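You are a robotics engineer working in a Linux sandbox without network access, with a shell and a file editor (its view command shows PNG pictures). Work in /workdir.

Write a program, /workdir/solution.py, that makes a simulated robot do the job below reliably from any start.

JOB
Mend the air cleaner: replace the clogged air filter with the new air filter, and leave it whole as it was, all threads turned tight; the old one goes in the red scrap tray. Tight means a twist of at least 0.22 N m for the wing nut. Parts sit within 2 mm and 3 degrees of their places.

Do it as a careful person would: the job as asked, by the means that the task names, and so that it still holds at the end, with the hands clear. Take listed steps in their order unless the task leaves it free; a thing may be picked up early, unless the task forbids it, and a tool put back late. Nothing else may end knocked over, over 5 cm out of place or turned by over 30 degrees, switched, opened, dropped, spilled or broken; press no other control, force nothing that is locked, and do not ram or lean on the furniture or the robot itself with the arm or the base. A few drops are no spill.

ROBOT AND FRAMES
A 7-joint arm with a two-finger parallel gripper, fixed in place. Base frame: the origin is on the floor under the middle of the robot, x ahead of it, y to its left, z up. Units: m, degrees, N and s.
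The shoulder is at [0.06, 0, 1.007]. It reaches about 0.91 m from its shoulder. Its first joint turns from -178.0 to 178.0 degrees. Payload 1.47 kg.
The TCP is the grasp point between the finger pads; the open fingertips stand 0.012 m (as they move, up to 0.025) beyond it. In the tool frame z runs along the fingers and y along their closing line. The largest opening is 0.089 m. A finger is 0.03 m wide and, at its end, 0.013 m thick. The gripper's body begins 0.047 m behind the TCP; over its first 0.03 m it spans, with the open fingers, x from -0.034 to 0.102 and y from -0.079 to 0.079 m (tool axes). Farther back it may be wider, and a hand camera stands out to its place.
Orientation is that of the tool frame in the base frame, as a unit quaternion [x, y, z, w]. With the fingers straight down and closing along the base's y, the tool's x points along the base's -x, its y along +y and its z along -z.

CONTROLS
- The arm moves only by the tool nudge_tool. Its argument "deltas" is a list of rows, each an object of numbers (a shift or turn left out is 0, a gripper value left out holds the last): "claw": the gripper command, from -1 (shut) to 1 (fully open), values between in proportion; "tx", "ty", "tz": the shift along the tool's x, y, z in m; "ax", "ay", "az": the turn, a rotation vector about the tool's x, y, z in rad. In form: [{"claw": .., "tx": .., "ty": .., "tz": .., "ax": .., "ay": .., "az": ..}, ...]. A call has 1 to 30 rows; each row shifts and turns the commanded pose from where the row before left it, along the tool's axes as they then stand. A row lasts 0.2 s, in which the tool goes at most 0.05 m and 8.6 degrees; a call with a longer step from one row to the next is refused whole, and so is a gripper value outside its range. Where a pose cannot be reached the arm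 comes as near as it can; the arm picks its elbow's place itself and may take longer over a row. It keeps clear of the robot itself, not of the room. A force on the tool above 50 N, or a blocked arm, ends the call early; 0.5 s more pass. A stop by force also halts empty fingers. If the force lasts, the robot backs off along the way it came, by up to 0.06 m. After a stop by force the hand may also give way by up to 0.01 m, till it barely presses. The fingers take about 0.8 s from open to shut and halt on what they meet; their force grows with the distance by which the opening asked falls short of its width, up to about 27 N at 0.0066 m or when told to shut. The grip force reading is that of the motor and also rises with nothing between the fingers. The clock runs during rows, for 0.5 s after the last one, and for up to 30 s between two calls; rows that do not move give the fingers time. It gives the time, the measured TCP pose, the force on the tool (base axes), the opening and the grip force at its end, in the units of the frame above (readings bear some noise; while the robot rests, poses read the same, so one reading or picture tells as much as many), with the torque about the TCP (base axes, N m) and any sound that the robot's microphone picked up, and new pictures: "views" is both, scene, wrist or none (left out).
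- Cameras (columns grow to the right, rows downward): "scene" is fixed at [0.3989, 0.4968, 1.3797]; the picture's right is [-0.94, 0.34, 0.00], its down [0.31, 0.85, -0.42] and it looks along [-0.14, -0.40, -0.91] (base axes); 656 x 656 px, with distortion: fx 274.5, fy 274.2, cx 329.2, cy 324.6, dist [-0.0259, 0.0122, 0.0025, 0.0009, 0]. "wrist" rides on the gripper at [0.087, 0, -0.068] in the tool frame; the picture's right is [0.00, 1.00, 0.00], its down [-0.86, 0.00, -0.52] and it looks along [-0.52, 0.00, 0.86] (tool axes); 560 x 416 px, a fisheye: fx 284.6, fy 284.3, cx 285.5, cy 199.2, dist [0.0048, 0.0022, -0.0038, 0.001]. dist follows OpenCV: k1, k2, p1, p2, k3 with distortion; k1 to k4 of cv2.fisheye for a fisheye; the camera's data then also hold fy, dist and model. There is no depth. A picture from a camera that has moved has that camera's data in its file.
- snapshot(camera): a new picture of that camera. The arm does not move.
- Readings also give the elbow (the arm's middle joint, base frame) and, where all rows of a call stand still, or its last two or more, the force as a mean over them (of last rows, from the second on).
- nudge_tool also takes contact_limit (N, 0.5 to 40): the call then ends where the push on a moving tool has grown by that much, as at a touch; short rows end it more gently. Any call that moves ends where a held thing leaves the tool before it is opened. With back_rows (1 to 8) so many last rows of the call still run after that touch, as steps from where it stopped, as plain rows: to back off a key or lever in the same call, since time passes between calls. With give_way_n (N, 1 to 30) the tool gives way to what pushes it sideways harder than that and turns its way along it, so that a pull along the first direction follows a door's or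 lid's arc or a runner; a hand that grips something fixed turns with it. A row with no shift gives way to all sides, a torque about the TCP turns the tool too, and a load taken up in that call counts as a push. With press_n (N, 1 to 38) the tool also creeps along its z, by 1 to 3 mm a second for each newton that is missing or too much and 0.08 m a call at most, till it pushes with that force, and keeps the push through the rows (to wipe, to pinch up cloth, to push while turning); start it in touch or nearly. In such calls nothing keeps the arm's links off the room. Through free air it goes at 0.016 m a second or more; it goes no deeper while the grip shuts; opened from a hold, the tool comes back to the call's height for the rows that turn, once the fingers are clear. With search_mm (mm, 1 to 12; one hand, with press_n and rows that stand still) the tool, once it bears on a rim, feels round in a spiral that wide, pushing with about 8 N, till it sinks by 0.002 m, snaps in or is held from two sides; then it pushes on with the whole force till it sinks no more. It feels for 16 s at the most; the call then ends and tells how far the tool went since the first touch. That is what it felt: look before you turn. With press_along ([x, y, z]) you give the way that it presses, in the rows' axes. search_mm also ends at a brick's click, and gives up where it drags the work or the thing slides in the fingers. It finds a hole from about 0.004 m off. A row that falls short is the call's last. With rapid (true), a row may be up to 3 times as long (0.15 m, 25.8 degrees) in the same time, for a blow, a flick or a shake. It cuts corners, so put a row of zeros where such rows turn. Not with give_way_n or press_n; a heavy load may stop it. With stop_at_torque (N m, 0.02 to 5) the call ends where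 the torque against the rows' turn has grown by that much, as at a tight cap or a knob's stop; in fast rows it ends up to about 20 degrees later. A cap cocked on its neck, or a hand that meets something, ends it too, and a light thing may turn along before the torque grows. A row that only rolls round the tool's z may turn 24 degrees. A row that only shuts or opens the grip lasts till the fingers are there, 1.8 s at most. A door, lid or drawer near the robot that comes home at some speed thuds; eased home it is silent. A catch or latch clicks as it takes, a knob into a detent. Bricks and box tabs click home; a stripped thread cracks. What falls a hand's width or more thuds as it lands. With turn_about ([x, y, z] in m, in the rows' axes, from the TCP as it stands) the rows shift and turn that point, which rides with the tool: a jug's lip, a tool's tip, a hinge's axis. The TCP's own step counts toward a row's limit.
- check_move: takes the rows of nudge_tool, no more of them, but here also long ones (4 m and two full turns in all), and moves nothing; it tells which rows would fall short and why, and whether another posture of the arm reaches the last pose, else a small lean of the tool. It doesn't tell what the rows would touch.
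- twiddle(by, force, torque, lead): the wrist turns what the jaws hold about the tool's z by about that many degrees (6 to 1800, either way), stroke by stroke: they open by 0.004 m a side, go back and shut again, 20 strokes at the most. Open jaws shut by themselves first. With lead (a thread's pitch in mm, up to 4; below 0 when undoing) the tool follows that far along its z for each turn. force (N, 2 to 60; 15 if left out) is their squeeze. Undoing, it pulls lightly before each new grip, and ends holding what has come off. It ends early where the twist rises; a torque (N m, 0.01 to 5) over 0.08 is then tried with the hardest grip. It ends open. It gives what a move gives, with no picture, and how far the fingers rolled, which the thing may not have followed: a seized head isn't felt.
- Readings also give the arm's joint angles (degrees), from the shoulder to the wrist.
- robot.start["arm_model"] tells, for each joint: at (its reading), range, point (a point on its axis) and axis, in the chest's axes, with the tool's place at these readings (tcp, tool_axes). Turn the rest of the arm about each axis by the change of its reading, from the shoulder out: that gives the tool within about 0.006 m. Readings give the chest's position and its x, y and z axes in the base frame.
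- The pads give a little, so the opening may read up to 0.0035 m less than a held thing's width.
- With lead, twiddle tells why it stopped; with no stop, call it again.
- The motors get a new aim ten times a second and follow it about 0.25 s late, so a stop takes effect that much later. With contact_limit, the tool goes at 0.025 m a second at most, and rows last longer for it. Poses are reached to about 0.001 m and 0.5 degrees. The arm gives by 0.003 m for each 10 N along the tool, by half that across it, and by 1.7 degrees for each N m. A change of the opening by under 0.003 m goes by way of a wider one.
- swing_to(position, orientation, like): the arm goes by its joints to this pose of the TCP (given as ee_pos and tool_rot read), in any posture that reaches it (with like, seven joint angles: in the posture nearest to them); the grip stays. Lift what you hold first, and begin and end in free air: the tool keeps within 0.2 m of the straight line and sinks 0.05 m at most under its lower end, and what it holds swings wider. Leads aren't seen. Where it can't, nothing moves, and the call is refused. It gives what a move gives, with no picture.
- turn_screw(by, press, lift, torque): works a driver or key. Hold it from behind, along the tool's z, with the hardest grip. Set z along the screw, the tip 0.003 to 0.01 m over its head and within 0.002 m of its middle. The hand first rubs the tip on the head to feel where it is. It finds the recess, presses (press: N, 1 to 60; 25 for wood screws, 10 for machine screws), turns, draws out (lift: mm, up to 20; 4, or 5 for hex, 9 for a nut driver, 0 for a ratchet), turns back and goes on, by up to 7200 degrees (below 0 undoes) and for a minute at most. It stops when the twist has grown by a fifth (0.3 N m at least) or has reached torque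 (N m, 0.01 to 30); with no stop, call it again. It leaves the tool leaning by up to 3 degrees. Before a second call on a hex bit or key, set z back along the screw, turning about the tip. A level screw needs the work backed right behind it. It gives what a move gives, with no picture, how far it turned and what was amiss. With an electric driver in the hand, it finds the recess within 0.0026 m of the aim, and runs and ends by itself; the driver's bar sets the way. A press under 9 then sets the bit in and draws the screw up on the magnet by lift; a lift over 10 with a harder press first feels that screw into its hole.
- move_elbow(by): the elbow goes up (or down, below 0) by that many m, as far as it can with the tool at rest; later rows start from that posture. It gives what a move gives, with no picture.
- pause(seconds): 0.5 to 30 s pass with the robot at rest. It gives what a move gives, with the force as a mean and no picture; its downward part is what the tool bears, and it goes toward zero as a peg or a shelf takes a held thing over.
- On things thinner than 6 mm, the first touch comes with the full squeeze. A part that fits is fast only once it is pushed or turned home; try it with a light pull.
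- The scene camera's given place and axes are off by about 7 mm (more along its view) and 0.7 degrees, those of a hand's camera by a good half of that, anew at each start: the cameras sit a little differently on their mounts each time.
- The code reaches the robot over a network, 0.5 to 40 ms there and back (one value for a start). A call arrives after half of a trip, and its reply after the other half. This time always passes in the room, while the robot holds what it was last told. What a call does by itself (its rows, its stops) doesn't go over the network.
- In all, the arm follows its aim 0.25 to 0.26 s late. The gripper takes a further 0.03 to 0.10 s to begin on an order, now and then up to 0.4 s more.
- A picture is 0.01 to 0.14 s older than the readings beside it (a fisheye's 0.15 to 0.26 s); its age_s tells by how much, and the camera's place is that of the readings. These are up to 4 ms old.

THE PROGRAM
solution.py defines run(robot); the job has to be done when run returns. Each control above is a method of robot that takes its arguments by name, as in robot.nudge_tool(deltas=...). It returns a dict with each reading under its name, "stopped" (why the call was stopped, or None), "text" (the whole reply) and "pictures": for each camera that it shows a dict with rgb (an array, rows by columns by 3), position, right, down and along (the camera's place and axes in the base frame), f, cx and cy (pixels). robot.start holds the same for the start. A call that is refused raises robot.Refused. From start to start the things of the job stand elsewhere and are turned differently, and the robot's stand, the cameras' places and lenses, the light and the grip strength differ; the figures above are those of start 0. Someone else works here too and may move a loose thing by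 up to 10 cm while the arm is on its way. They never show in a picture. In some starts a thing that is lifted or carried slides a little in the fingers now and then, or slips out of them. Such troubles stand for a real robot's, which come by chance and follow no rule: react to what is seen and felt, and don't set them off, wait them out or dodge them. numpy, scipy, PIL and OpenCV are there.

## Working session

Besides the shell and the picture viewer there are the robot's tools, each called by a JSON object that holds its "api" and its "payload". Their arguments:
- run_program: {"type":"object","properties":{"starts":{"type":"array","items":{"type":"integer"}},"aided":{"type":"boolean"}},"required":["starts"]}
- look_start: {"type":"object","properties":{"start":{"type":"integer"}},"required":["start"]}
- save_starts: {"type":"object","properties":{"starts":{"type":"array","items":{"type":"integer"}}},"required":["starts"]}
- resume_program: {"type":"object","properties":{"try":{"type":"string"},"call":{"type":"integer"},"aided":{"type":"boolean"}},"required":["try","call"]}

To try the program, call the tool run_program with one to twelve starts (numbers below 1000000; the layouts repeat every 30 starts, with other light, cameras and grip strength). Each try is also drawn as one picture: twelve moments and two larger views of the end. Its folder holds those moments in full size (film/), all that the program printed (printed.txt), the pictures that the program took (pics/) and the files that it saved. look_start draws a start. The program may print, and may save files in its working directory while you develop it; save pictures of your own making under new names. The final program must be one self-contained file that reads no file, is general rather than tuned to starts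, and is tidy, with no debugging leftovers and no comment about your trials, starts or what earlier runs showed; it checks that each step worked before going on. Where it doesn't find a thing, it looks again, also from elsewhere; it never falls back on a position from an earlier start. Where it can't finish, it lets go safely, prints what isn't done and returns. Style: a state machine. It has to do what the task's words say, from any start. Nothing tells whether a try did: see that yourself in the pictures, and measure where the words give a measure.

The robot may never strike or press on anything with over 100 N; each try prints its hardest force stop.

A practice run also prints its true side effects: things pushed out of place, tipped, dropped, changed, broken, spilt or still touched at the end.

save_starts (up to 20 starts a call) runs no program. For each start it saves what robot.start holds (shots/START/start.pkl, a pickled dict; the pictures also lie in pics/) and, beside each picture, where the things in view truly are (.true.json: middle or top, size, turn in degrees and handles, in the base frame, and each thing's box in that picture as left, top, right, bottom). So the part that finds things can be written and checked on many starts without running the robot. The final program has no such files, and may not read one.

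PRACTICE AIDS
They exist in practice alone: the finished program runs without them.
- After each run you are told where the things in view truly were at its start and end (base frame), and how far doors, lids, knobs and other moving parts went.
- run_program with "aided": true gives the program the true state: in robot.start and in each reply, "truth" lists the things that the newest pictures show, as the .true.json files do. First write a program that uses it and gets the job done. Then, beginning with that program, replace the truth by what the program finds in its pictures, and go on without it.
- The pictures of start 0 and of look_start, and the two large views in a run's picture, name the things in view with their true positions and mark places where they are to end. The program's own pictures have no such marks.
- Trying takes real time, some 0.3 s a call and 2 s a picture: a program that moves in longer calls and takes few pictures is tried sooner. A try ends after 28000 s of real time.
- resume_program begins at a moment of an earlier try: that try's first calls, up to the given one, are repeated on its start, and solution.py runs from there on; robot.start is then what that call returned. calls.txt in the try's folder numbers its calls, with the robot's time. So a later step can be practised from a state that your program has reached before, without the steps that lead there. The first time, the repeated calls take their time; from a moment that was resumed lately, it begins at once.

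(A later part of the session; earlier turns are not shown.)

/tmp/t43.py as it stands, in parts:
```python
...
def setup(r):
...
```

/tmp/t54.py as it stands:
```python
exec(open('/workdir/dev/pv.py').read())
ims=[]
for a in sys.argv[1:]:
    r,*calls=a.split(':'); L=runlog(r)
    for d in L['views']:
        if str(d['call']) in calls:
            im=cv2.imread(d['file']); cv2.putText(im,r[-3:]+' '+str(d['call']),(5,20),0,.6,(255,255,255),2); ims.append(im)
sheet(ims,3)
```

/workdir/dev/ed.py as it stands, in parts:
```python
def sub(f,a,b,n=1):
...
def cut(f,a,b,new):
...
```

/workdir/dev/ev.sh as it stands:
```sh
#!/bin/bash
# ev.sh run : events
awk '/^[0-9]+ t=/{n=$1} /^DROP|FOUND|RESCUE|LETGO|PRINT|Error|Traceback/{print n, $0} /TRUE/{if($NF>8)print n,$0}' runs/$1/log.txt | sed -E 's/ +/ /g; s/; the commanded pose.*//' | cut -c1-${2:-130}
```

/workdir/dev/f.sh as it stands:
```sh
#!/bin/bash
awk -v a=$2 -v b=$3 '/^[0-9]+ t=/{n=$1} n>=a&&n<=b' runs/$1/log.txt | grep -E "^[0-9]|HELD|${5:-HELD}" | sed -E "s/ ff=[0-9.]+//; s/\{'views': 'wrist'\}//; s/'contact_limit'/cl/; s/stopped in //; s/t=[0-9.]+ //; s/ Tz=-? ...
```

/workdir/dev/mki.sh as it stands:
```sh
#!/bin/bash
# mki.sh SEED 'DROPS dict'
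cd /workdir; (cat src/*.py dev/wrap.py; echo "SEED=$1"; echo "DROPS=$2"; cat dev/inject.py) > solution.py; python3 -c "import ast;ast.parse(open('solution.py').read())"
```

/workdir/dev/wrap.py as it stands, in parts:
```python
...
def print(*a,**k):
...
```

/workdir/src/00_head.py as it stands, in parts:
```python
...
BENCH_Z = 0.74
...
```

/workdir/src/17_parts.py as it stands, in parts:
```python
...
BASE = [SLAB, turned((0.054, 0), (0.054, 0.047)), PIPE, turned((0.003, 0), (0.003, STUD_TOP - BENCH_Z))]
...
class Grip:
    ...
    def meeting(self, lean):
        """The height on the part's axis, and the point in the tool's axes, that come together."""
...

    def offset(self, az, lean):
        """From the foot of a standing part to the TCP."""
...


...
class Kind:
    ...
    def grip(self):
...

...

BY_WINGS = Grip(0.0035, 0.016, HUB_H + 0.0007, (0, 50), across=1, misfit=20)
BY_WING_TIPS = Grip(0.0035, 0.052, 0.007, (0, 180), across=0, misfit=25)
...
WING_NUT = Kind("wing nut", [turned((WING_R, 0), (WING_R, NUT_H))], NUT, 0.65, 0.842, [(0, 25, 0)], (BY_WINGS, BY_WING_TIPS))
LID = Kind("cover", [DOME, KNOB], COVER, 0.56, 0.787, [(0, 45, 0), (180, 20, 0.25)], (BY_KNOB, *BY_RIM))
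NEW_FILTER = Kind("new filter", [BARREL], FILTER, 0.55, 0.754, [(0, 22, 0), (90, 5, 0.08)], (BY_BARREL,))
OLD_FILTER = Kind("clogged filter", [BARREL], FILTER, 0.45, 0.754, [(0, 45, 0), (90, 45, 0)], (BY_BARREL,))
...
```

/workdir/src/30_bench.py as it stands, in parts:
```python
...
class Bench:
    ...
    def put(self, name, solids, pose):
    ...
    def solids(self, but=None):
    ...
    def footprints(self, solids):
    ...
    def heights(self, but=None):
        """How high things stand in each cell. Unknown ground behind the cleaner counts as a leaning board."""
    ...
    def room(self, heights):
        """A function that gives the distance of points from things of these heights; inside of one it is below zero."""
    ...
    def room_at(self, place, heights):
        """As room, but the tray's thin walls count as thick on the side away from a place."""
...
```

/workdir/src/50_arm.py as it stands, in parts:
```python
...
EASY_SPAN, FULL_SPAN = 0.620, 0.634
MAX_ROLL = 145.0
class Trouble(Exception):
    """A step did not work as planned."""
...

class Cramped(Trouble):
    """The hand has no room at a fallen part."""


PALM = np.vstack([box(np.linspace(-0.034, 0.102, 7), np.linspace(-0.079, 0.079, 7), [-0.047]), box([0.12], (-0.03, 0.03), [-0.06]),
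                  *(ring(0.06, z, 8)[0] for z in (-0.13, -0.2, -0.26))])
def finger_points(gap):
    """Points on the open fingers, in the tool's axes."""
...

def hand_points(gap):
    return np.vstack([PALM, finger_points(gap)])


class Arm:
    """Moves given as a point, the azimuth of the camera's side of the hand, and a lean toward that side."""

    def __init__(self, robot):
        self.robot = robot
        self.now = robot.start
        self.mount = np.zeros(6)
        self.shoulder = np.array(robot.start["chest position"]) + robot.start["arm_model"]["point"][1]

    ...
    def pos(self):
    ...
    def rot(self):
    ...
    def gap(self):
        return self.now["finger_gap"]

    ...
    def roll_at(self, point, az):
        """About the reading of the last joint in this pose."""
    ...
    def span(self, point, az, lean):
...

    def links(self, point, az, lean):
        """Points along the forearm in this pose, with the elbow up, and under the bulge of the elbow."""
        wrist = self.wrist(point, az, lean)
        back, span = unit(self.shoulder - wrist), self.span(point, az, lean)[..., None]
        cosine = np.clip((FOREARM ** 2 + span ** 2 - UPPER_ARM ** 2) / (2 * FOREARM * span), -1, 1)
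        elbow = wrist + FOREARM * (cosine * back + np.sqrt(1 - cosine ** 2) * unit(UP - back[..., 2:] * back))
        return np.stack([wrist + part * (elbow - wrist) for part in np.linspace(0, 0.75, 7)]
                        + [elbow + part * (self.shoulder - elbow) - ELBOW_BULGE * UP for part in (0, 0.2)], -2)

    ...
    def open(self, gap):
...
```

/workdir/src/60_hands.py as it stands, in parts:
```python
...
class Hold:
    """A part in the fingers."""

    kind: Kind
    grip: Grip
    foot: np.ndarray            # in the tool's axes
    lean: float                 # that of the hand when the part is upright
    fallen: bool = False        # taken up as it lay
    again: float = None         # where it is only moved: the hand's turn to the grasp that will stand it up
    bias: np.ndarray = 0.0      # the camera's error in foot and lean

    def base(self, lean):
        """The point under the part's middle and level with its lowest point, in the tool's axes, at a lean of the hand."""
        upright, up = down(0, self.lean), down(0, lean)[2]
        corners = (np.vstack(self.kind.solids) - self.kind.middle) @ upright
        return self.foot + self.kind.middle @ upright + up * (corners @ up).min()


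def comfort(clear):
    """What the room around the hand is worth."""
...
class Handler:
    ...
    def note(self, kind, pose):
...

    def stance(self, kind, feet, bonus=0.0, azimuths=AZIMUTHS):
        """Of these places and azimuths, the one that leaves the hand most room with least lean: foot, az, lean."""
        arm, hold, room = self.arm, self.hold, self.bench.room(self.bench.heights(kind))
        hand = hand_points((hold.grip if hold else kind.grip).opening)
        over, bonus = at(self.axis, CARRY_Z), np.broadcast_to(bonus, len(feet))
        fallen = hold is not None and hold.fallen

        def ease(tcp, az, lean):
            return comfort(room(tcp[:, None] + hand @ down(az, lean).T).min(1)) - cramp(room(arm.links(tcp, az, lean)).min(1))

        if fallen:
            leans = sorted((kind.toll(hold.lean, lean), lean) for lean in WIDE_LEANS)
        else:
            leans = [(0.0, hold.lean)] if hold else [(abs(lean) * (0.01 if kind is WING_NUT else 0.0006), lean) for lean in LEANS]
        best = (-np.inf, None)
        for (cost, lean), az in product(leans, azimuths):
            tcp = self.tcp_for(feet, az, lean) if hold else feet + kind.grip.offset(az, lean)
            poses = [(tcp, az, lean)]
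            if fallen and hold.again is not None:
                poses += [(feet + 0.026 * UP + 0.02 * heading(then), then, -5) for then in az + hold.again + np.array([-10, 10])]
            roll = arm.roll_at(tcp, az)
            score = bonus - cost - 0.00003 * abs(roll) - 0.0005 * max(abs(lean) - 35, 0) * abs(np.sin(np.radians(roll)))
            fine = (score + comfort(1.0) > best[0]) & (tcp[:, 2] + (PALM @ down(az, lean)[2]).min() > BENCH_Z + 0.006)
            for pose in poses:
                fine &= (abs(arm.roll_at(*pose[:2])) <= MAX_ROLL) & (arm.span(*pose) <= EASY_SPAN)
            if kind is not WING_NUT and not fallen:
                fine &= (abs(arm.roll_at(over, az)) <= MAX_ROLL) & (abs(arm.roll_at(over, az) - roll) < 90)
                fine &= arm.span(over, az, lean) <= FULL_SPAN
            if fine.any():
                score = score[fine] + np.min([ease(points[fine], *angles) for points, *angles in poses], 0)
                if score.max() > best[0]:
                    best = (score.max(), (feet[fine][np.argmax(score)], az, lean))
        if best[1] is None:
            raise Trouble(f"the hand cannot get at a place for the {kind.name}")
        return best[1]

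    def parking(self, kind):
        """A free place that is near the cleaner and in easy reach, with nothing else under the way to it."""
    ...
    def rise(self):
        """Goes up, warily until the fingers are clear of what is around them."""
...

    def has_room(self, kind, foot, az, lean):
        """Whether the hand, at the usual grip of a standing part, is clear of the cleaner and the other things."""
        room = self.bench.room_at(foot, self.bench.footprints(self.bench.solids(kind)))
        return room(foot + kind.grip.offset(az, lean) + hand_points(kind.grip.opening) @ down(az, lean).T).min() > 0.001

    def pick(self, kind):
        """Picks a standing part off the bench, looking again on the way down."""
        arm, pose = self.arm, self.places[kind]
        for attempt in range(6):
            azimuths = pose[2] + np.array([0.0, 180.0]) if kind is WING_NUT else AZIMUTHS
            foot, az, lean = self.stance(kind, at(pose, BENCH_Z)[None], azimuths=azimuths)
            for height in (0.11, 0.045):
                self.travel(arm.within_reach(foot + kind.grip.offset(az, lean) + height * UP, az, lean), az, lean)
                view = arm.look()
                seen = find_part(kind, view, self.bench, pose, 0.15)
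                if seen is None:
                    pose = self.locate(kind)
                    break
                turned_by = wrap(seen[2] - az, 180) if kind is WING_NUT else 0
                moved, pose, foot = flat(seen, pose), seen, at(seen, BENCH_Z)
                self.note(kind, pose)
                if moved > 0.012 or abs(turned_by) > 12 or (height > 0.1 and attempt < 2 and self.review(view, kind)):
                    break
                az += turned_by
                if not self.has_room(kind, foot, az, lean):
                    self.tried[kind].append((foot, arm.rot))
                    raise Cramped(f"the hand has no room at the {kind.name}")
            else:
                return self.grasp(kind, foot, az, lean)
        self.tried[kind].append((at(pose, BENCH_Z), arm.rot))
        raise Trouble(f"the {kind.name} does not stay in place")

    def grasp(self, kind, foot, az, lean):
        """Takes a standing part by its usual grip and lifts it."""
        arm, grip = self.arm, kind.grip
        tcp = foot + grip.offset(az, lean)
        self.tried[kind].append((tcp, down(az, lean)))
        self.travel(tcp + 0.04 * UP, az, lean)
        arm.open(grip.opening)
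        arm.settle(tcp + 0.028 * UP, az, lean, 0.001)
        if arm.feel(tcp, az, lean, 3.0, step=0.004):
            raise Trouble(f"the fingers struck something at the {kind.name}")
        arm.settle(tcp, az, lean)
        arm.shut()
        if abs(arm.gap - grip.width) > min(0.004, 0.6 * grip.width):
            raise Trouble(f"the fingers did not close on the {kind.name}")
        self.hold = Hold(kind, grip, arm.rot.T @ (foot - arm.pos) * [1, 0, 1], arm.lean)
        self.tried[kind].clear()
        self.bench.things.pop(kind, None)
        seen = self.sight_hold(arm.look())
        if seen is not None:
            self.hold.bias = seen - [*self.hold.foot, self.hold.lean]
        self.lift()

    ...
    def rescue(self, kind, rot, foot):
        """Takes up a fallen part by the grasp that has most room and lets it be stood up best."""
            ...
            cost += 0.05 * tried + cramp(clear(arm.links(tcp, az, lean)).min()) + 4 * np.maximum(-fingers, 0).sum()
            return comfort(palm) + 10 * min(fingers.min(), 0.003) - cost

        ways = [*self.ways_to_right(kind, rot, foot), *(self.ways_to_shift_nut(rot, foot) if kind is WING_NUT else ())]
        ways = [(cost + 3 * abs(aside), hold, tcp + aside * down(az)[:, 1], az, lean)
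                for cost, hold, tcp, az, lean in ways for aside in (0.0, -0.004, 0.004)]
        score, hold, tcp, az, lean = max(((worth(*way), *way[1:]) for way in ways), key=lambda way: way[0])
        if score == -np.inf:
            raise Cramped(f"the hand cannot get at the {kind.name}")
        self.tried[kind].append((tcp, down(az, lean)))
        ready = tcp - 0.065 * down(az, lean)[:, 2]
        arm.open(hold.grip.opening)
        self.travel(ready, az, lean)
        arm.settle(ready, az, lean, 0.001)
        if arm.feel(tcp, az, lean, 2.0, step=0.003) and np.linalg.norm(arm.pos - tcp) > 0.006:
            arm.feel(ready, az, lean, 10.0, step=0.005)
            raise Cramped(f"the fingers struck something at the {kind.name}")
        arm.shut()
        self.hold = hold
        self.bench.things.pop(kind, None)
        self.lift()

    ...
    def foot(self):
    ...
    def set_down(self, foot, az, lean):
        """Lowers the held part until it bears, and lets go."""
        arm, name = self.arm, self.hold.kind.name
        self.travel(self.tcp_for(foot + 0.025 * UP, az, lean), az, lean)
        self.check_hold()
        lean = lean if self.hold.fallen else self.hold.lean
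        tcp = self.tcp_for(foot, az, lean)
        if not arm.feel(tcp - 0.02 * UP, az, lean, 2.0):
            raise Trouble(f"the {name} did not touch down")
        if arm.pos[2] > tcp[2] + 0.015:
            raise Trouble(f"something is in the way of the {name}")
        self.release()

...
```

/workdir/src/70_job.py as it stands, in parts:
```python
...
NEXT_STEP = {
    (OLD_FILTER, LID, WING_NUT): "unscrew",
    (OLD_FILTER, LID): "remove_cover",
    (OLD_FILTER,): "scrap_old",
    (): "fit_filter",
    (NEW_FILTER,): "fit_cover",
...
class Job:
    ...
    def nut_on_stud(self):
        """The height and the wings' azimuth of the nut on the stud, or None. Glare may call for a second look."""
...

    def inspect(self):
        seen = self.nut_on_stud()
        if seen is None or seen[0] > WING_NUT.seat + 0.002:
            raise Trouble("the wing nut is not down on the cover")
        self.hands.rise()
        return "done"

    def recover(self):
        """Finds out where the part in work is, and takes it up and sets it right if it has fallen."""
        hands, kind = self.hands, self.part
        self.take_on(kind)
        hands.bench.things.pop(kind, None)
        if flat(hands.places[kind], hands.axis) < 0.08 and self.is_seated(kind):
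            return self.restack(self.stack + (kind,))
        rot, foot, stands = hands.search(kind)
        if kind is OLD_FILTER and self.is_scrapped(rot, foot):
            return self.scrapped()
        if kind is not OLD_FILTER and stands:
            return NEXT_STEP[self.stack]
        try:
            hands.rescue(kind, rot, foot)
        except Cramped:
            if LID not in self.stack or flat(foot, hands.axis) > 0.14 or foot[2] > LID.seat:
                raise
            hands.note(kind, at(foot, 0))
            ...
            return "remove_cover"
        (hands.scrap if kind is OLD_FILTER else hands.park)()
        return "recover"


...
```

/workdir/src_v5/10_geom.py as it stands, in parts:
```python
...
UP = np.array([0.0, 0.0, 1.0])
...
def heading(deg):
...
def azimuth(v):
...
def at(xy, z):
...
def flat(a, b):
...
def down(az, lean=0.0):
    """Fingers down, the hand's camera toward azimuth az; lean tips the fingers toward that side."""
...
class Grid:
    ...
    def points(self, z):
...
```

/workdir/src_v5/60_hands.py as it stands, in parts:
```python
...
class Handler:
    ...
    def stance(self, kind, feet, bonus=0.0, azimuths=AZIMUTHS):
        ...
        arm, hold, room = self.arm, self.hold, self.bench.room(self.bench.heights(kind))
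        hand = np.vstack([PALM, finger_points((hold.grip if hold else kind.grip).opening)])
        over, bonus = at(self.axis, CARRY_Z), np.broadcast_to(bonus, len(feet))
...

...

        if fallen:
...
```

```bash
cd /workdir; bash dev/f.sh 040_start107 164 205 150 "TRUE wing|PRINT" | grep -v "go/go"; echo;  bash dev/f.sh 040_start96 254 318 150 "TRUE|PRINT" | grep -E "rescue/feel|TRUE|PRINT|rescue/settle"; python3 /tmp/t54.py 040_start96:253:271:290 040_start107:158:169:176
```

```text
164 rescue/travel/feel 22 {cl: 5.0} p=[344.7 328.6 835.8] az=23.6 L=19.9 gap=51.8 F=[-0.5 -0.2 -0.4] q3=74 q7=44 
165 rescue/settle/go 3 p=[345.1 325.4 834.7] az=23.6 L=19.9 gap=51.8 F=[0.3 0.1 0.0] q3=73 q7=43 
166 rescue/feel 22 {cl: 2.0} p=[364.7 334.2 773.7] az=23.6 L=19.9 gap=51.8 F=[-0.4 0.5 0.3] q3=140 q7=26 STOP row 22: touch
167 rescue/shut 3 p=[367.6 333.4 778.9] az=23.0 L=20.7 gap=22.7 F=[-0.8 -6.3 9.7] q3=138 q7=27 
168 rescue/lift/rise/feel 6 {cl: 12.0} p=[366.4 335.2 799.6] az=23.4 L=20.2 gap=3.6 F=[-0.5 1.5 2.4] q3=129 q7=29 
170 rescue/lift/check_hold/look 1 p=[367.4 332.8 903.9] az=23.3 L=20.1 gap=3.6 F=[0.0 0.1 0.1] q3=113 q7=62 
 HELD wing nut [5.3 -0.1 38.1] yaw -164.0 tilt 83
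174 park/carry/check_hold/look 1 p=[313.0 456.3 905.1] az=-29.9 L=19.9 gap=3.6 F=[0.1 -0.1 -0.4] q3=112 q7=85 
 HELD wing nut [5.8 0.1 38.4] yaw 144.0 tilt 83
175 park/set_down/travel/feel 23 {cl: 5.0} p=[310.7 457.1 794.8] az=-30.5 L=19.9 gap=3.6 F=[-0.3 0.0 0.5] q3=123 q7=84 
176 park/set_down/check_hold/look 1 p=[310.6 457.2 795.1] az=-30.5 L=19.9 gap=3.6 F=[0.0 0.2 -0.1] q3=123 q7=84 
 HELD wing nut [6.1 -0.4 38.5] yaw 144.0 tilt 83
177 park/set_down/feel 24 {cl: 2.0} p=[310.6 457.8 792.3] az=-30.5 L=19.9 gap=3.6 F=[0.0 -0.3 0.3] q3=123 q7=84 STOP row 3: touch
 PRINT recover: something is in the way of the wing nut
178 lift/rise/feel 6 {cl: 12.0} p=[310.8 457.3 817.0] az=-30.5 L=19.9 gap=3.6 F=[0.5 -0.1 -0.1] q3=120 q7=84 
180 lift/check_hold/look 1 p=[311.4 458.3 904.3] az=-30.5 L=19.9 gap=3.6 F=[0.2 -0.0 0.1] q3=112 q7=86 
 HELD wing nut [5.7 0.1 37.5] yaw 154.0 tilt 83
182 park/carry/check_hold/look 1 p=[311.7 403.5 906.1] az=-15.0 L=20.1 gap=3.6 F=[-0.3 -0.1 -0.1] q3=96 q7=76 
 HELD wing nut [5.3 0.8 38.3] yaw 171.0 tilt 83
183 park/set_down/travel/feel 23 {cl: 5.0} p=[310.3 404.1 793.1] az=-15.0 L=19.9 gap=3.6 F=[0.0 0.9 0.4] q3=120 q7=72 
184 park/set_down/check_hold/look 1 p=[310.3 404.0 793.3] az=-15.0 L=19.9 gap=3.6 F=[-0.0 0.0 0.0] q3=120 q7=72 
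 HELD wing nut [5.9 0.4 37.6] yaw 166.0 tilt 83
185 park/set_down/feel 23 {cl: 2.0} p=[310.0 403.7 792.3] az=-14.9 L=20.0 gap=3.6 F=[-0.7 0.0 0.1] q3=121 q7=72 STOP row 2: touch
 PRINT park: something is in the way of the wing nut
186 lower/feel 9 {cl: 2.0} p=[310.0 403.6 792.3] az=-14.9 L=20.0 gap=3.6 F=[-0.5 0.5 1.0] q3=120 q7=72 STOP row 2: touch
187 withdraw/open 2 p=[310.1 403.7 792.3] az=-15.1 L=20.1 gap=18.6 F=[-0.0 -0.1 0.4] q3=121 q7=72 
188 withdraw/rise/feel 6 {cl: 12.0} p=[310.2 402.9 817.4] az=-14.9 L=20.0 gap=18.6 F=[-0.1 -1.4 -0.5] q3=115 q7=73 
191 search/look_round/look 1 p=[322.7 400.6 965.0] az=-18.2 L=-0.3 gap=18.6 F=[0.1 0.0 -0.1] q3=99 q7=66 
 TRUE wing nut [347 392 749] yaw 163.0 tilt 0
193 search/look_round/look 1 p=[324.1 399.1 966.0] az=56.6 L=-0.1 gap=18.6 F=[0.2 -0.2 0.1] q3=109 q7=-4 
195 search/look_round/look 1 p=[322.7 400.7 964.6] az=131.7 L=0.0 gap=18.6 F=[-0.1 0.0 0.1] q3=115 q7=-78 
196 rescue/open 2 p=[322.8 401.2 964.5] az=131.7 L=0.0 gap=16.0 F=[0.1 -0.1 -0.1] q3=115 q7=-79 
200 rescue/travel move_elbow {'by': 0.2} p=[320.2 400.2 941.2] az=162.4 L=-24.8 gap=16.0 F=[-0.3 0.6 -0.6] q3=100 q7=-84 
201 rescue/travel/feel 21 {cl: 5.0} p=[318.7 400.3 838.8] az=162.3 L=-24.8 gap=16.0 F=[-0.3 -1.0 0.3] q3=117 q7=-90 
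202 rescue/feel 23 {cl: 2.0} p=[345.4 391.3 778.4] az=162.3 L=-25.3 gap=16.0 F=[-0.1 0.5 -0.7] q3=127 q7=-95 
203 rescue/shut 3 p=[345.4 391.2 778.4] az=162.3 L=-25.3 gap=0.0 F=[0.1 0.2 -0.0] q3=127 q7=-95 
204 rescue/lift/rise/feel 6 {cl: 12.0} p=[345.9 392.3 804.4] az=162.3 L=-25.4 gap=0.0 F=[0.2 -0.2 0.5] q3=123 q7=-95 
 PRINT recover: the wing nut is not in the fingers
205 withdraw/open 2 p=[345.8 392.1 803.3] az=162.3 L=-25.4 gap=14.6 F=[-0.2 0.1 -0.0] q3=124 q7=-95 

260 rescue/settle/go 3 p=[601.4 338.3 846.6] az=-100.2 L=-0.0 gap=15.8 F=[-0.1 0.3 0.1] q3=-13 q7=127 
261 rescue/feel 22 {cl: 2.0} p=[601.4 339.8 797.0] az=-100.2 L=-0.0 gap=15.8 F=[0.1 -0.4 0.1] q3=-12 q7=126 STOP row 19: touch
262 rescue/feel 10 {cl: 10.0} p=[600.5 337.2 845.5] az=-100.2 L=-0.0 gap=15.8 F=[-0.1 0.3 1.3] q3=-13 q7=127 
 PRINT recover: the fingers struck something at the wing nut
279 rescue/settle/go 3 p=[601.0 338.0 846.2] az=79.4 L=-0.1 gap=15.7 F=[-0.1 0.0 0.1] q3=16 q7=-41 
280 rescue/feel 22 {cl: 2.0} p=[601.8 337.3 793.3] az=79.5 L=0.2 gap=15.7 F=[0.4 0.3 -0.1] q3=15 q7=-40 STOP row 20: touch
281 rescue/feel 11 {cl: 10.0} p=[600.3 339.5 846.5] az=79.5 L=-0.2 gap=15.7 F=[-1.1 -0.2 -0.2] q3=16 q7=-40 
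 PRINT recover: the fingers struck something at the wing nut
298 rescue/feel 22 {cl: 2.0} p=[601.6 338.1 795.2] az=-100.0 L=0.2 gap=16.0 F=[-1.0 -0.1 0.2] q3=-12 q7=126 STOP row 19: touch
299 rescue/feel 11 {cl: 10.0} p=[601.7 336.7 845.5] az=-100.3 L=-0.1 gap=16.0 F=[-0.3 -0.2 -0.6] q3=-12 q7=127 
 PRINT recover: the fingers struck something at the wing nut
316 rescue/settle/go 3 p=[600.6 336.7 846.3] az=79.5 L=0.2 gap=15.5 F=[0.1 0.1 0.3] q3=16 q7=-41 
317 rescue/feel 22 {cl: 2.0} p=[601.4 337.3 780.0] az=78.9 L=0.1 gap=15.5 F=[0.5 0.2 -0.8] q3=15 q7=-39 
```

View /tmp/m.png

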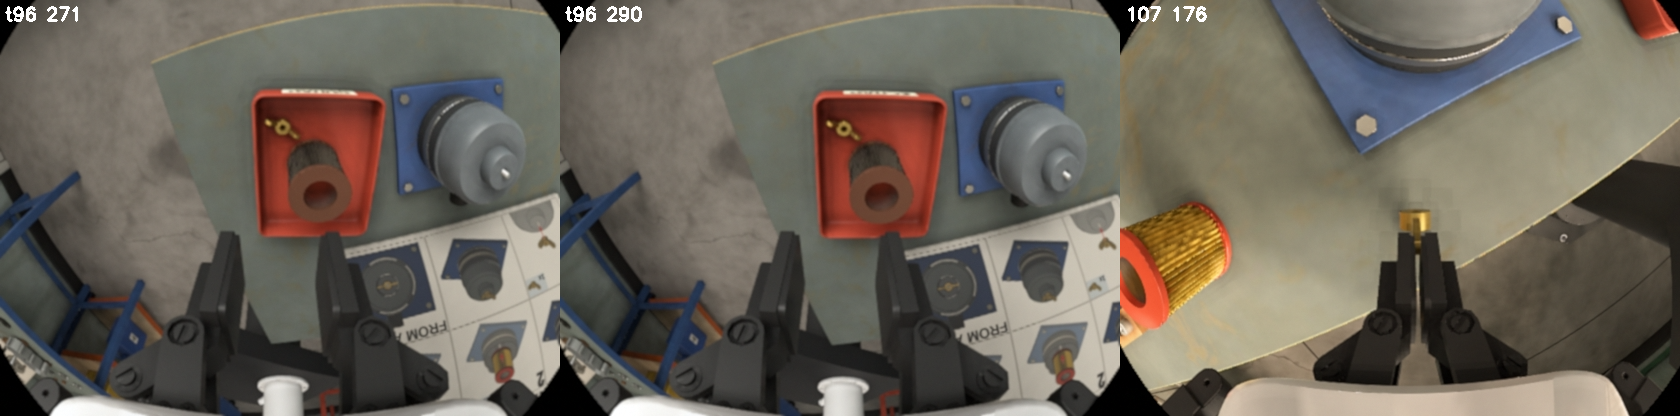

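```bash
cd /workdir; cat > /tmp/e5.py <<'E'
exec(open('/workdir/dev/ed.py').read())
H='60_hands.py'; J='70_job.py'; A='50_arm.py'
sub('17_parts.py',"across=1, misfit=20)","across=1, misfit=20, corner=0.0)")
cut(A,"class Cramped(","PALM =","")
cut(A,"def hand_points(","class Arm:","")
sub(A,'''    def links(''','''    def reaches(self, point, az, lean):
        return (abs(self.roll_at(point, az)) <= MAX_ROLL) & (self.span(point, az, lean) <= EASY_SPAN)

    def links(''')
sub(H,"hand = hand_points((hold.grip if hold else kind.grip).opening)","hand = np.vstack([PALM, finger_points((hold.grip if hold else kind.grip).opening)])")
sub(H,"again: float = None         # where it is only moved: the hand's turn to the grasp that will stand it up","again: float = None         # where it stays lying: the hand's turn to the grasp that will stand it up")
cut(H,"            poses = [(tcp, az, lean)]","        if best[1] is None:",'''            roll = arm.roll_at(tcp, az)
            score = bonus - cost - 0.00003 * abs(roll) - 0.0005 * max(abs(lean) - 35, 0) * abs(np.sin(np.radians(roll)))
            fine = (score + comfort(1.0) > best[0]) & arm.reaches(tcp, az, lean)
            fine &= tcp[:, 2] + (PALM @ down(az, lean)[2]).min() > BENCH_Z + 0.006
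            if kind is not WING_NUT and not fallen:
                fine &= (abs(arm.roll_at(over, az)) <= MAX_ROLL) & (abs(arm.roll_at(over, az) - roll) < 90)
                fine &= arm.span(over, az, lean) <= FULL_SPAN
            if fine.any():
                eased = ease(tcp[fine], az, lean)
                if kind is WING_NUT and fallen:
                    later = [ease(*pose) - 0.05 * ~arm.reaches(*pose) for pose in self.next_grasps(feet[fine], az)]
                    eased = np.minimum(eased, np.max(later, 0))
                score = score[fine] + eased
                if score.max() > best[0]:
                    best = (score.max(), (feet[fine][np.argmax(score)], az, lean))
''')
sub(H,'''    def stance(''','''    def next_grasps(self, feet, az):
        """The poses in which the hand can take the fallen nut again, once it has let go of it at that azimuth."""
        if self.hold.again is not None:
            return [(feet + 0.026 * UP + 0.02 * heading(az + self.hold.again), az + self.hold.again, -5)]
        wings = az + (90 if self.arm.gap > 2 * BY_WINGS.width else 0)
        return [(feet + BY_WINGS.offset(0, 0), wings + flip, 0) for flip in (0, 180)]

    def stance(''')
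cut(H,"    def has_room(","    def pick(",'''    def gap_around(self, kind, points):
        """The least distance of points at a part from the cleaner and the other things."""
        return self.bench.room_at(points.mean(0), self.bench.footprints(self.bench.solids(kind)))(points).min()

''')
sub(H,"""                if not self.has_room(kind, foot, az, lean):
                    self.tried[kind].append((foot, arm.rot))
                    raise Cramped(f"the hand has no room at the {kind.name}")
""","""                fingers = foot + kind.grip.offset(az, lean) + finger_points(kind.grip.opening) @ down(az, lean).T
                if self.gap_around(kind, fingers) < 0.001:
                    self.tried[kind].append((foot, arm.rot))
                    raise Trouble(f"the fingers have no room at the {kind.name}")
""")
sub(H,'raise Cramped(f"the hand cannot','raise Trouble(f"the hand cannot')
sub(H,'raise Cramped(f"the fingers struck','raise Trouble(f"the fingers struck')
sub(H,"        if arm.pos[2] > tcp[2] + 0.015:","        if arm.pos[2] > tcp[2] + 0.015 and not self.hold.fallen:")
cut(J,"        if kind is not OLD_FILTER and stands:","        (hands.scrap if",'''        if kind is not OLD_FILTER and stands and hands.gap_around(kind, foot[None]) > kind.radius:
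            return NEXT_STEP[self.stack]
        if LID in self.stack and flat(foot, hands.axis) < 0.12 and foot[2] < LID.seat:
            hands.note(kind, at(foot, 0))
            self.nut_left = True
            return "remove_cover"
        hands.rescue(kind, rot, foot)
''')
cut(J,"    def inspect(self):","    def recover(",'''    def inspect(self):
        seen = self.nut_on_stud()
        if seen is None:
            raise Trouble("the wing nut does not show on the stud")
        if seen[0] > WING_NUT.seat + 0.0013:
            print("inspect: the wing nut is tight too high up, so the cover is set anew")
            return "unscrew"
        self.hands.rise()
        return "done"

''')
E
python3 /tmp/e5.py; bash dev/mk.sh; grep -n Cramped src/*; cat /tmp/t47.py; ls runs | grep -E "^0(22|23|25|36)" | tr '\n' ' '
```

```text
exec(open('/tmp/t43.py').read().split("if __name__")[0])
for r in sys.argv[1:]:
    h=setup(r); B=lambda p:tuple(int(x) for x in (((at(p,0)-h.axis)@h.bench.grid.rot)[:2]*100).round())
    h.hold=Hold(WING_NUT,BY_WINGS,np.array([0,0,.035]),0.0); f,az,l=h.parking(WING_NUT); h.note(WING_NUT,np.array([f[0],f[1],az])); h.hold=None
    g,az,l=h.parking(LID); way=h.axis+np.linspace(0,1,30)[:,None]*(g-h.axis)
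    print(r[-2:],'F',B(h.places[NEW_FILTER]),'N',B(f),'C',B(g),l,round(np.linalg.norm((way-h.places[NEW_FILTER])[:,:2],axis=1).min()*1e3),end=' | ',flush=True)
022_start60 022_start61 022_start62 022_start63 022_start64 022_start65 022_start66 022_start67 022_start68 022_start69 022_start70 022_start71 023_start72 023_start73 023_start74 023_start75 023_start76 023_start77 023_start78 023_start79 023_start80 023_start81 023_start82 023_start83 025_start73 025_start74 025_start84 025_start85 025_start86 025_start87 025_start88 025_start89 025_start90 025_start91 025_start92 025_start93 036_start100 036_start101 036_start102 036_start103 036_start104 036_start105 036_start94 036_start95 036_start96 036_start97 036_start98 036_start99 
```

```bash
cd /workdir; cat > /tmp/t63.py <<'E'
exec(open('/tmp/t43.py').read().split("if __name__")[0])
for r in sys.argv[1:]:
    h=setup(r); b=h.bench; B=lambda p:tuple(int(x) for x in (((at(p,0)-h.axis)@b.grid.rot)[:2]*100).round())
    b.put('cleaner',BASE+[s+(LID.seat-BENCH_Z)*UP for s in LID.solids],np.r_[h.axis[:2],azimuth(b.grid.rot[:,0])]); b.things.pop(NEW_FILTER)
    out=[]; t0=time.time()
    for against,again,gap in ((85,None,.037),(25,None,.037),(0,0,.037),(0,90,.017)):
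        g=BY_WING_TIPS; ht,pad=g.meeting(against); h.hold=Hold(WING_NUT,g,pad-ht*down(0,against)[2],against,True,again); h.arm.now={'finger_gap':gap}
        f,az,l=h.parking(WING_NUT); room=b.room(b.heights(WING_NUT)); hand=np.vstack([PALM,finger_points(.016)])
        c=max((room(p[0]+hand@down(*p[1:]).T).min() if h.arm.reaches(*p) else -.099) for p in [(q[0][0],*q[1:]) for q in h.next_grasps(f[None],az)])
        out.append(f'{B(f)} L{l:.0f} c{c*1e3:.0f}')
    print(r[-2:],' | '.join(out),round(time.time()-t0),flush=True)
E
(python3 /tmp/t63.py runs/022_start{60..71} runs/025_start{84..86} > /tmp/a.txt &  python3 /tmp/t63.py runs/023_start{72..83} runs/025_start{87..89} > /tmp/b.txt; wait); cat /tmp/a.txt /tmp/b.txt
```

```text
60 (-13, -10) L60 c41 | (-16, 3) L25 c28 | (-13, -1) L0 c42 | (-16, -1) L0 c31 8
61 (-22, -1) L50 c28 | (-15, -3) L25 c41 | (-12, -3) L0 c45 | (-23, -2) L5 c30 10
62 (-19, -1) L60 c26 | (-17, 1) L25 c38 | (-13, -1) L0 c36 | (-14, -1) L0 c25 8
63 (-24, 7) L55 c22 | (-17, 7) L20 c39 | (-25, 7) L0 c34 | (-24, 7) L0 c24 13
64 (-12, -11) L60 c42 | (-12, -11) L25 c42 | (-14, -9) L0 c32 | (-13, -10) L0 c38 11
65 (-24, 7) L55 c22 | (-15, 7) L15 c26 | (-15, 7) L0 c30 | (-16, 7) L0 c29 14
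66 (27, -9) L60 c25 | (27, -10) L5 c32 | (26, -10) L0 c49 | (27, -11) L0 c39 13
67 (22, -12) L60 c20 | (-16, 4) L25 c29 | (-12, 3) L0 c38 | (-15, 6) L0 c19 14
68 (26, -10) L60 c16 | (27, -10) L15 c20 | (-11, 3) L0 c35 | (10, -10) L5 c18 17
69 (8, -11) L60 c25 | (-17, 1) L20 c42 | (-13, 2) L0 c50 | (-16, 4) L0 c28 14
70 (27, -11) L55 c18 | (-15, 6) L25 c26 | (-12, 5) L0 c31 | (-21, 7) L5 c20 15
71 (-22, 7) L50 c39 | (-15, 7) L25 c30 | (-15, 7) L0 c30 | (-21, 7) L0 c26 14
84 (8, -11) L60 c25 | (-17, 1) L20 c27 | (-13, 2) L0 c50 | (-16, 4) L0 c28 16
85 (-13, -10) L60 c47 | (-14, -9) L25 c47 | (-14, -9) L0 c32 | (-14, -9) L0 c65 14
86 (10, -6) L60 c3 | (-16, 2) L15 c46 | (-15, 6) L0 c26 | (-16, 5) L0 c28 15
72 (-14, -2) L60 c41 | (-14, -5) L25 c34 | (-16, -2) L0 c28 | (-16, -2) L0 c25 8
73 (27, -5) L55 c17 | (-16, 4) L25 c28 | (-12, 2) L0 c45 | (-15, 6) L0 c18 9
74 (27, -7) L60 c12 | (-13, 1) L25 c20 | (-12, 1) L0 c45 | (-23, 1) L10 c30 10
75 (10, -4) L60 c2 | (-11, 7) L15 c19 | (-11, 4) L0 c35 | (-11, 7) L15 c9 16
76 (12, 7) L60 c-3 | (-15, 6) L15 c31 | (-12, 6) L0 c34 | (-21, 7) L5 c26 14
77 (-13, -11) L60 c48 | (-16, 3) L25 c28 | (-14, -1) L0 c39 | (-15, 0) L0 c27 12
78 (-13, -11) L60 c28 | (-16, 3) L25 c28 | (-14, -1) L0 c40 | (-15, 1) L0 c39 12
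79 (-14, -5) L60 c43 | (-15, -5) L25 c48 | (-16, -2) L0 c29 | (-16, -2) L0 c33 11
80 (28, 3) L60 c23 | (-19, 7) L25 c50 | (27, 7) L0 c14 | (-22, 7) L5 c27 13
81 (-14, -7) L60 c43 | (-14, -8) L25 c47 | (-15, -6) L0 c26 | (-15, -6) L0 c40 12
82 (27, -11) L55 c20 | (11, -7) L25 c11 | (12, -7) L0 c8 | (11, -9) L5 c20 18
83 (-18, 4) L45 c49 | (-16, 2) L15 c57 | (-15, 6) L0 c26 | (-16, 5) L0 c29 17
87 (11, -5) L55 c-3 | (-12, 7) L10 c27 | (-12, 7) L0 c27 | (-12, 7) L15 c20 19
88 (-21, 7) L50 c46 | (-16, 5) L25 c28 | (-15, 7) L0 c30 | (-21, 7) L0 c25 16
89 (-9, -11) L60 c22 | (-11, -12) L25 c46 | (-9, -11) L0 c43 | (-11, -12) L0 c36 15
```

```bash
cd /workdir; bash dev/mki.sh 5 "{('wing nut',False):(0.0,0.15),('wing nut',True):(0.01,0.07)}"
```

```text
(no output)
```

{"api": "run_program", "payload": {"starts": [110,96,75,76,86,87,82,68], "aided": true}}

```text
start 110: the program ran to its end; ended at 913 s after 500 calls; force stops 0; side effects: none; picture: runs/041_start110/film.png
truly, at the start (base frame, m): new air filter middle [0.594, -0.424, 0.775], turned 137.0 degrees; air cleaner cover middle [0.615, -0.28, 0.814], turned 90.0 degrees; wing nut middle [0.615, -0.28, 0.851], turned 90.0 degrees; scrap top [0.655, -0.105, 0.744], turned 97.0 degrees; air cleaner leaflet middle [0.394, -0.211, 0.873], turned 92.0 degrees; red scrap tray middle [0.655, -0.105, 0.756], turned 97.0 degrees
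truly, at the end (base frame, m): air cleaner cover middle [0.615, -0.281, 0.814], turned 90.0 degrees; wing nut middle [0.615, -0.28, 0.851], turned -116.0 degrees; clogged air filter middle [0.655, -0.104, 0.779], turned 90.0 degrees; scrap top [0.655, -0.105, 0.744], turned 97.0 degrees; air cleaner leaflet middle [0.394, -0.211, 0.873], turned 92.0 degrees; red scrap tray middle [0.655, -0.105, 0.756], turned 97.0 degrees; short socket wrench middle [0.55, -0.67, 0.807], turned 180.0 degrees; oil plunger middle [0.68, -0.644, 0.756], turned 90.0 degrees; rotor screw middle [0.68, -0.682, 0.755], turned 90.0 degrees
The air cleaner is mended.

start 96: the program ran to its end; ended at 1167 s after 560 calls; force stops 0; side effects: none; picture: runs/041_start96/film.png
truly, at the start (base frame, m): new air filter middle [0.769, 0.02, 0.775], turned 178.0 degrees; air cleaner cover middle [0.704, 0.166, 0.814], turned 135.0 degrees; wing nut middle [0.704, 0.166, 0.851], turned 135.0 degrees; scrap top [0.583, 0.284, 0.744], turned 122.0 degrees; air cleaner leaflet middle [0.562, -0.017, 0.873], turned 135.0 degrees
truly, at the end (base frame, m): air cleaner cover middle [0.704, 0.166, 0.814], turned 136.0 degrees; wing nut middle [0.704, 0.166, 0.851], turned -80.0 degrees; clogged air filter middle [0.578, 0.286, 0.779], turned 135.0 degrees; scrap top [0.577, 0.285, 0.744], turned 123.0 degrees; air cleaner leaflet middle [0.562, -0.017, 0.873], turned 135.0 degrees; red scrap tray middle [0.577, 0.285, 0.756], turned 123.0 degrees; short socket wrench middle [0.933, -0.155, 0.807], turned -135.0 degrees
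recover: the hand is held back
_lift2: the hand is held back
park: the hand is held back
recover: a part slipped out of the fingers
The air cleaner is mended.

start 75: the program ran to its end; ended at 801 s after 452 calls; force stops 0; side effects: none; picture: runs/041_start75/film.png
truly, at the start (base frame, m): new air filter middle [0.749, 0.038, 0.775], turned -130.0 degrees; air cleaner cover middle [0.668, 0.202, 0.814], turned 135.0 degrees; wing nut middle [0.668, 0.202, 0.851], turned 135.0 degrees; scrap top [0.538, 0.35, 0.744], turned 126.0 degrees; red scrap tray middle [0.538, 0.35, 0.756], turned 126.0 degrees
truly, at the end (base frame, m): air cleaner cover middle [0.668, 0.202, 0.814], turned 134.0 degrees; wing nut middle [0.668, 0.202, 0.851], turned 105.0 degrees; clogged air filter middle [0.541, 0.354, 0.779], turned 74.0 degrees; air cleaner leaflet middle [0.526, 0.0, 0.873], turned 135.0 degrees; red scrap tray middle [0.538, 0.35, 0.756], turned 126.0 degrees
remove_cover: a part slipped out of the fingers
The air cleaner is mended.

start 76: the program ran to its end; ended at 2020 s after 891 calls; force stops 0; side effects: none; picture: runs/041_start76/film.png
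truly, at the start (base frame, m): new air filter middle [0.776, 0.123, 0.775], turned -172.0 degrees; air cleaner cover middle [0.668, 0.202, 0.814], turned 135.0 degrees; wing nut middle [0.668, 0.202, 0.851], turned 135.0 degrees; scrap top [0.543, 0.362, 0.744], turned 123.0 degrees; air cleaner leaflet middle [0.453, 0.096, 0.873], turned 132.0 degrees; red scrap tray middle [0.543, 0.362, 0.756], turned 123.0 degrees
truly, at the end (base frame, m): air cleaner cover middle [0.669, 0.201, 0.814], turned 144.0 degrees; wing nut middle [0.668, 0.202, 0.851], turned 104.0 degrees; clogged air filter middle [0.544, 0.365, 0.779], turned 136.0 degrees; scrap top [0.543, 0.363, 0.744], turned 123.0 degrees; air cleaner leaflet middle [0.453, 0.096, 0.873], turned 132.0 degrees; red scrap tray middle [0.543, 0.363, 0.756], turned 123.0 degrees; short socket wrench middle [0.898, -0.12, 0.807], turned -135.0 degrees
unscrew: a part slipped out of the fingers
remove_cover: the cover is not in the fingers
start_nut: a part slipped out of the fingers
recover: something is in the hand's way
park: something is in the hand's way
recover: a part slipped out of the fingers
recover: something is in the hand's way
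park: something is in the hand's way
recover: a part slipped out of the fingers
recover: a part slipped out of the fingers
The air cleaner is mended.

start 86: the program ran to its end; ended at 1067 s after 389 calls; force stops 0; side effects: none; picture: runs/041_start86/film.png
truly, at the start (base frame, m): new air filter middle [0.454, 0.548, 0.775], turned 150.0 degrees; air cleaner cover middle [0.23, 0.615, 0.814], turned 180.0 degrees; wing nut middle [0.23, 0.615, 0.851], turned 180.0 degrees; scrap top [0.027, 0.603, 0.744], turned 163.0 degrees; air cleaner leaflet middle [0.239, 0.384, 0.873], turned -179.0 degrees; short socket wrench middle [0.62, 0.55, 0.807], turned -90.0 degrees
truly, at the end (base frame, m): new air filter middle [0.454, 0.548, 0.775], turned 150.0 degrees; air cleaner cover middle [0.38, 0.617, 0.768], turned -178.0 degrees; wing nut middle [0.057, 0.546, 0.751], turned -60.0 degrees; clogged air filter middle [0.025, 0.604, 0.779], turned 165.0 degrees; scrap top [0.027, 0.603, 0.744], turned 163.0 degrees; red scrap tray middle [0.027, 0.603, 0.756], turned 163.0 degrees; air cleaner leaflet middle [0.239, 0.384, 0.873], turned -179.0 degrees
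scrap_old: a part slipped out of the fingers
recover: a part slipped out of the fingers
recover: the wing nut is not in the fingers
recover: something is in the hand's way
_lift2: a part slipped out of the fingers
recover: the hand cannot get at the wing nut
recover: the hand cannot get at the wing nut
recover: the hand cannot get at the wing nut
recover: the hand cannot get at the wing nut
recover: the hand cannot get at the wing nut
recover: the hand cannot get at the wing nut
recover: the hand cannot get at the wing nut
recover: the hand cannot get at the wing nut
Not done: stopped at the step 'recover'. On the cleaner: nothing.

start 87: the program ran to its end; ended at 635 s after 346 calls; force stops 0; side effects: none; picture: runs/041_start87/film.png
truly, at the start (base frame, m): new air filter middle [0.46, 0.572, 0.775], turned -58.0 degrees; air cleaner cover middle [0.28, 0.615, 0.814], turned 180.0 degrees; wing nut middle [0.28, 0.615, 0.851], turned -180.0 degrees; scrap top [0.076, 0.6, 0.744], turned -173.0 degrees; air cleaner leaflet middle [0.221, 0.384, 0.873], turned 177.0 degrees; red scrap tray middle [0.076, 0.6, 0.756], turned -173.0 degrees
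truly, at the end (base frame, m): air cleaner cover middle [0.28, 0.615, 0.815], turned -165.0 degrees; wing nut middle [0.17, 0.745, 0.749], turned 180.0 degrees; clogged air filter middle [0.075, 0.6, 0.779], turned 180.0 degrees; scrap top [0.076, 0.6, 0.744], turned -173.0 degrees; air cleaner leaflet middle [0.221, 0.384, 0.873], turned 177.0 degrees; red scrap tray middle [0.076, 0.6, 0.756], turned -173.0 degrees
start_nut: the hand cannot get at a place for the wing nut
start_nut: the hand cannot get at a place for the wing nut
start_nut: the hand cannot get at a place for the wing nut
start_nut: the hand cannot get at a place for the wing nut
start_nut: the hand cannot get at a place for the wing nut
start_nut: the hand cannot get at a place for the wing nut
start_nut: the hand cannot get at a place for the wing nut
start_nut: the hand cannot get at a place for the wing nut
Not done: stopped at the step 'recover'. On the cleaner: new filter, cover.

start 82: the program ran to its end; ended at 962 s after 499 calls; force stops 0; side effects: none; picture: runs/041_start82/film.png
truly, at the start (base frame, m): new air filter middle [0.78, -0.016, 0.775], turned -50.0 degrees; air cleaner cover middle [0.704, 0.166, 0.814], turned 135.0 degrees; wing nut middle [0.704, 0.166, 0.851], turned 135.0 degrees; scrap top [0.529, 0.309, 0.744], turned 134.0 degrees; air cleaner leaflet middle [0.503, 0.037, 0.873], turned 133.0 degrees
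truly, at the end (base frame, m): air cleaner cover middle [0.703, 0.166, 0.814], turned 136.0 degrees; wing nut middle [0.704, 0.166, 0.851], turned 101.0 degrees; clogged air filter middle [0.531, 0.31, 0.779], turned 180.0 degrees; scrap top [0.529, 0.309, 0.744], turned 134.0 degrees; air cleaner leaflet middle [0.503, 0.037, 0.873], turned 133.0 degrees; red scrap tray middle [0.529, 0.309, 0.756], turned 134.0 degrees; short socket wrench middle [0.933, -0.155, 0.807], turned -135.0 degrees; oil plunger middle [1.007, -0.045, 0.756], turned 135.0 degrees
The air cleaner is mended.

start 68: the program ran to its end; ended at 1095 s after 559 calls; force stops 0; side effects: none; picture: runs/041_start68/film.png
truly, at the start (base frame, m): new air filter middle [0.115, -0.68, 0.775], turned 25.0 degrees; air cleaner cover middle [0.272, -0.598, 0.814], turned 45.0 degrees; wing nut middle [0.272, -0.598, 0.851], turned 45.0 degrees; scrap top [0.401, -0.449, 0.744], turned 61.0 degrees; air cleaner leaflet middle [0.111, -0.429, 0.873], turned 46.0 degrees
truly, at the end (base frame, m): air cleaner cover middle [0.272, -0.597, 0.814], turned 37.0 degrees; wing nut middle [0.272, -0.598, 0.851], turned -162.0 degrees; clogged air filter middle [0.402, -0.449, 0.779], turned 60.0 degrees; scrap top [0.401, -0.449, 0.744], turned 61.0 degrees; air cleaner leaflet middle [0.111, -0.429, 0.873], turned 46.0 degrees; red scrap tray middle [0.401, -0.449, 0.756], turned 61.0 degrees; short socket wrench middle [-0.05, -0.827, 0.807], turned 135.0 degrees; oil plunger middle [0.061, -0.901, 0.756], turned 45.0 degrees; rotor screw middle [0.034, -0.928, 0.755], turned 45.0 degrees
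start_nut: the fingers have no room at the wing nut
recover: the fingers struck something at the wing nut
start_nut: a part slipped out of the fingers
start_nut: the wing nut is not in the fingers
The air cleaner is mended.
```

```bash
cd /workdir; for r in 041_start86 041_start87 041_start76 041_start96; do echo == $r; bash dev/ev.sh $r 110 | uniq -f1 | head -34; done
```

```text
== 041_start86
125 DROP ('wing nut', False) 35
125 PRINT unscrew: test drop
130 TRUE wing nut [320 696 746] yaw -53.0 tilt 123
143 FOUND wing nut [320 696 746] tilt 123 toward 37 merit 0.83 from axis 121
149 FOUND wing nut [319 695 747] tilt 124 toward 35 merit 0.84 from axis 120
190 PRINT scrap_old: a part slipped out of the fingers
222 FOUND wing nut [319 695 747] tilt 124 toward 35 merit 0.83 from axis 120
230 RESCUE wing nut grip 1 against 20 lean 21 gap 0.0
231 PRINT recover: a part slipped out of the fingers
238 TRUE wing nut [327 703 746] yaw -25.0 tilt 123
242 FOUND wing nut [327 703 747] tilt 119 toward 66 merit 0.83 from axis 131
250 RESCUE wing nut grip 1 against 20 lean 20 gap 8.7
259 LETGO lean 5 of 20
264 TRUE wing nut [126 555 747] yaw -150.0 tilt 90
268 FOUND wing nut [126 554 747] tilt 90 toward -59 merit 0.82 from axis 120
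274 RESCUE wing nut grip 1 against 10 lean 10 gap 0.0
275 PRINT recover: the wing nut is not in the fingers
280 TRUE wing nut [111 510 747] yaw -123.0 tilt 90
284 FOUND wing nut [111 509 747] tilt 90 toward -31 merit 0.84 from axis 160
292 RESCUE wing nut grip 1 against 0 lean 0 gap 9.0
301 LETGO lean 10 of 0
308 TRUE wing nut [133 715 747] yaw -135.0 tilt 90
312 FOUND wing nut [133 715 747] tilt 90 toward -44 merit 0.83 from axis 139
320 RESCUE wing nut grip 1 against 85 lean -5 gap 37.4
329 PRINT recover: something is in the hand's way
329 RESCUE wing nut grip 1 against 85 lean 60 gap 37.4
330 PRINT _lift2: a part slipped out of the fingers
336 TRUE wing nut [57 546 751] yaw -60.0 tilt 90
340 FOUND wing nut [54 545 749] tilt 90 toward -157 merit 0.56 from axis 189
346 FOUND wing nut [56 545 749] tilt 90 toward -156 merit 0.56 from axis 188
346 PRINT recover: the hand cannot get at the wing nut
352 FOUND wing nut [56 545 749] tilt 90 toward -156 merit 0.55 from axis 188
352 PRINT recover: the hand cannot get at the wing nut
358 FOUND wing nut [56 545 749] tilt 90 toward -156 merit 0.57 from axis 188
== 041_start87
126 DROP ('wing nut', False) 16
126 PRINT unscrew: test drop
280 PRINT start_nut: the hand cannot get at a place for the wing nut
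346 PRINT Not done: stopped at the step 'recover'. On the cleaner: new filter, cover.
== 041_start76
120 PRINT unscrew: a part slipped out of the fingers
125 TRUE wing nut [682 175 840] yaw -76.0 tilt 36
138 FOUND wing nut [681 175 839] tilt 39 toward -60 merit 0.85 from axis 29
146 RESCUE wing nut grip 0 against -23 lean 15 gap 3.5
156 LETGO lean -10 of -23
179 PRINT remove_cover: the cover is not in the fingers
308 PRINT start_nut: a part slipped out of the fingers
312 TRUE wing nut [787 59 746] yaw 168.0 tilt 123
316 FOUND wing nut [788 59 748] tilt 116 toward 74 merit 0.86 from axis 186
323 RESCUE wing nut grip 1 against 10 lean 11 gap 9.6
332 LETGO lean 10 of 10
337 TRUE wing nut [714 59 747] yaw 104.0 tilt 90
341 FOUND wing nut [713 57 747] tilt 90 toward 15 merit 0.83 from axis 151
349 RESCUE wing nut grip 1 against 85 lean -5 gap 37.5
359 PRINT recover: something is in the hand's way
359 RESCUE wing nut grip 1 against 85 lean 60 gap 37.5
370 PRINT park: something is in the hand's way
383 TRUE wing nut [535 231 746] yaw 15.0 tilt 123
387 FOUND wing nut [535 230 747] tilt 124 toward -75 merit 0.85 from axis 136
394 RESCUE wing nut grip 1 against 10 lean 10 gap 10.4
399 PRINT recover: a part slipped out of the fingers
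405 TRUE wing nut [739 41 747] yaw -108.0 tilt 90
409 FOUND wing nut [739 39 747] tilt 90 toward 162 merit 0.8 from axis 176
416 RESCUE wing nut grip 1 against 0 lean 0 gap 38.2
426 LETGO lean 5 of 0
431 TRUE wing nut [761 11 747] yaw -156.0 tilt 90
435 FOUND wing nut [761 9 747] tilt 90 toward 115 merit 0.84 from axis 213
442 RESCUE wing nut grip 1 against 85 lean -5 gap 37.9
452 PRINT recover: something is in the hand's way
452 RESCUE wing nut grip 1 against 85 lean 60 gap 37.9
461 PRINT park: something is in the hand's way
471 TRUE wing nut [709 77 747] yaw 0.0 tilt 90
475 FOUND wing nut [709 76 747] tilt 90 toward -88 merit 0.85 from axis 132
484 RESCUE wing nut grip 1 against 85 lean -5 gap 37.1
== 041_start96
130 DROP ('wing nut', False) 59
130 PRINT unscrew: test drop
135 TRUE wing nut [672 253 747] yaw -132.0 tilt 133
148 FOUND wing nut [673 255 745] tilt 139 toward -49 merit 0.69 from axis 94
200 FOUND wing nut [673 254 749] tilt 146 toward -46 merit 0.69 from axis 93
206 RESCUE wing nut grip 1 against 10 lean 9 gap 23.3
207 PRINT recover: the hand is held back
207 RESCUE wing nut grip 1 against 10 lean 9 gap 11.1
208 PRINT _lift2: the hand is held back
209 PRINT park: the hand is held back
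215 TRUE wing nut [687 263 746] yaw -148.0 tilt 123
219 FOUND wing nut [688 265 748] tilt 133 toward -59 merit 0.75 from axis 100
226 RESCUE wing nut grip 1 against 10 lean 10 gap 0.0
227 PRINT recover: a part slipped out of the fingers
232 TRUE wing nut [691 266 747] yaw -166.0 tilt 90
236 FOUND wing nut [692 266 747] tilt 90 toward -76 merit 0.83 from axis 101
245 RESCUE wing nut grip 1 against 10 lean 11 gap 9.2
255 LETGO lean 5 of 10
260 TRUE wing nut [561 401 747] yaw -42.0 tilt 90
264 FOUND wing nut [561 400 747] tilt 90 toward 48 merit 0.84 from axis 274
272 RESCUE wing nut grip 1 against 85 lean -5 gap 37.8
284 LETGO lean 60 of 85
377 DROP ('wing nut', True) 32
377 PRINT start_nut: test drop
392 FOUND wing nut [679 197 838] tilt 2 toward 94 merit 0.67 from axis 39
398 RESCUE wing nut grip 1 against 2 lean 0 gap 38.0
408 LETGO lean 0 of 2
560 PRINT The air cleaner is mended.
```

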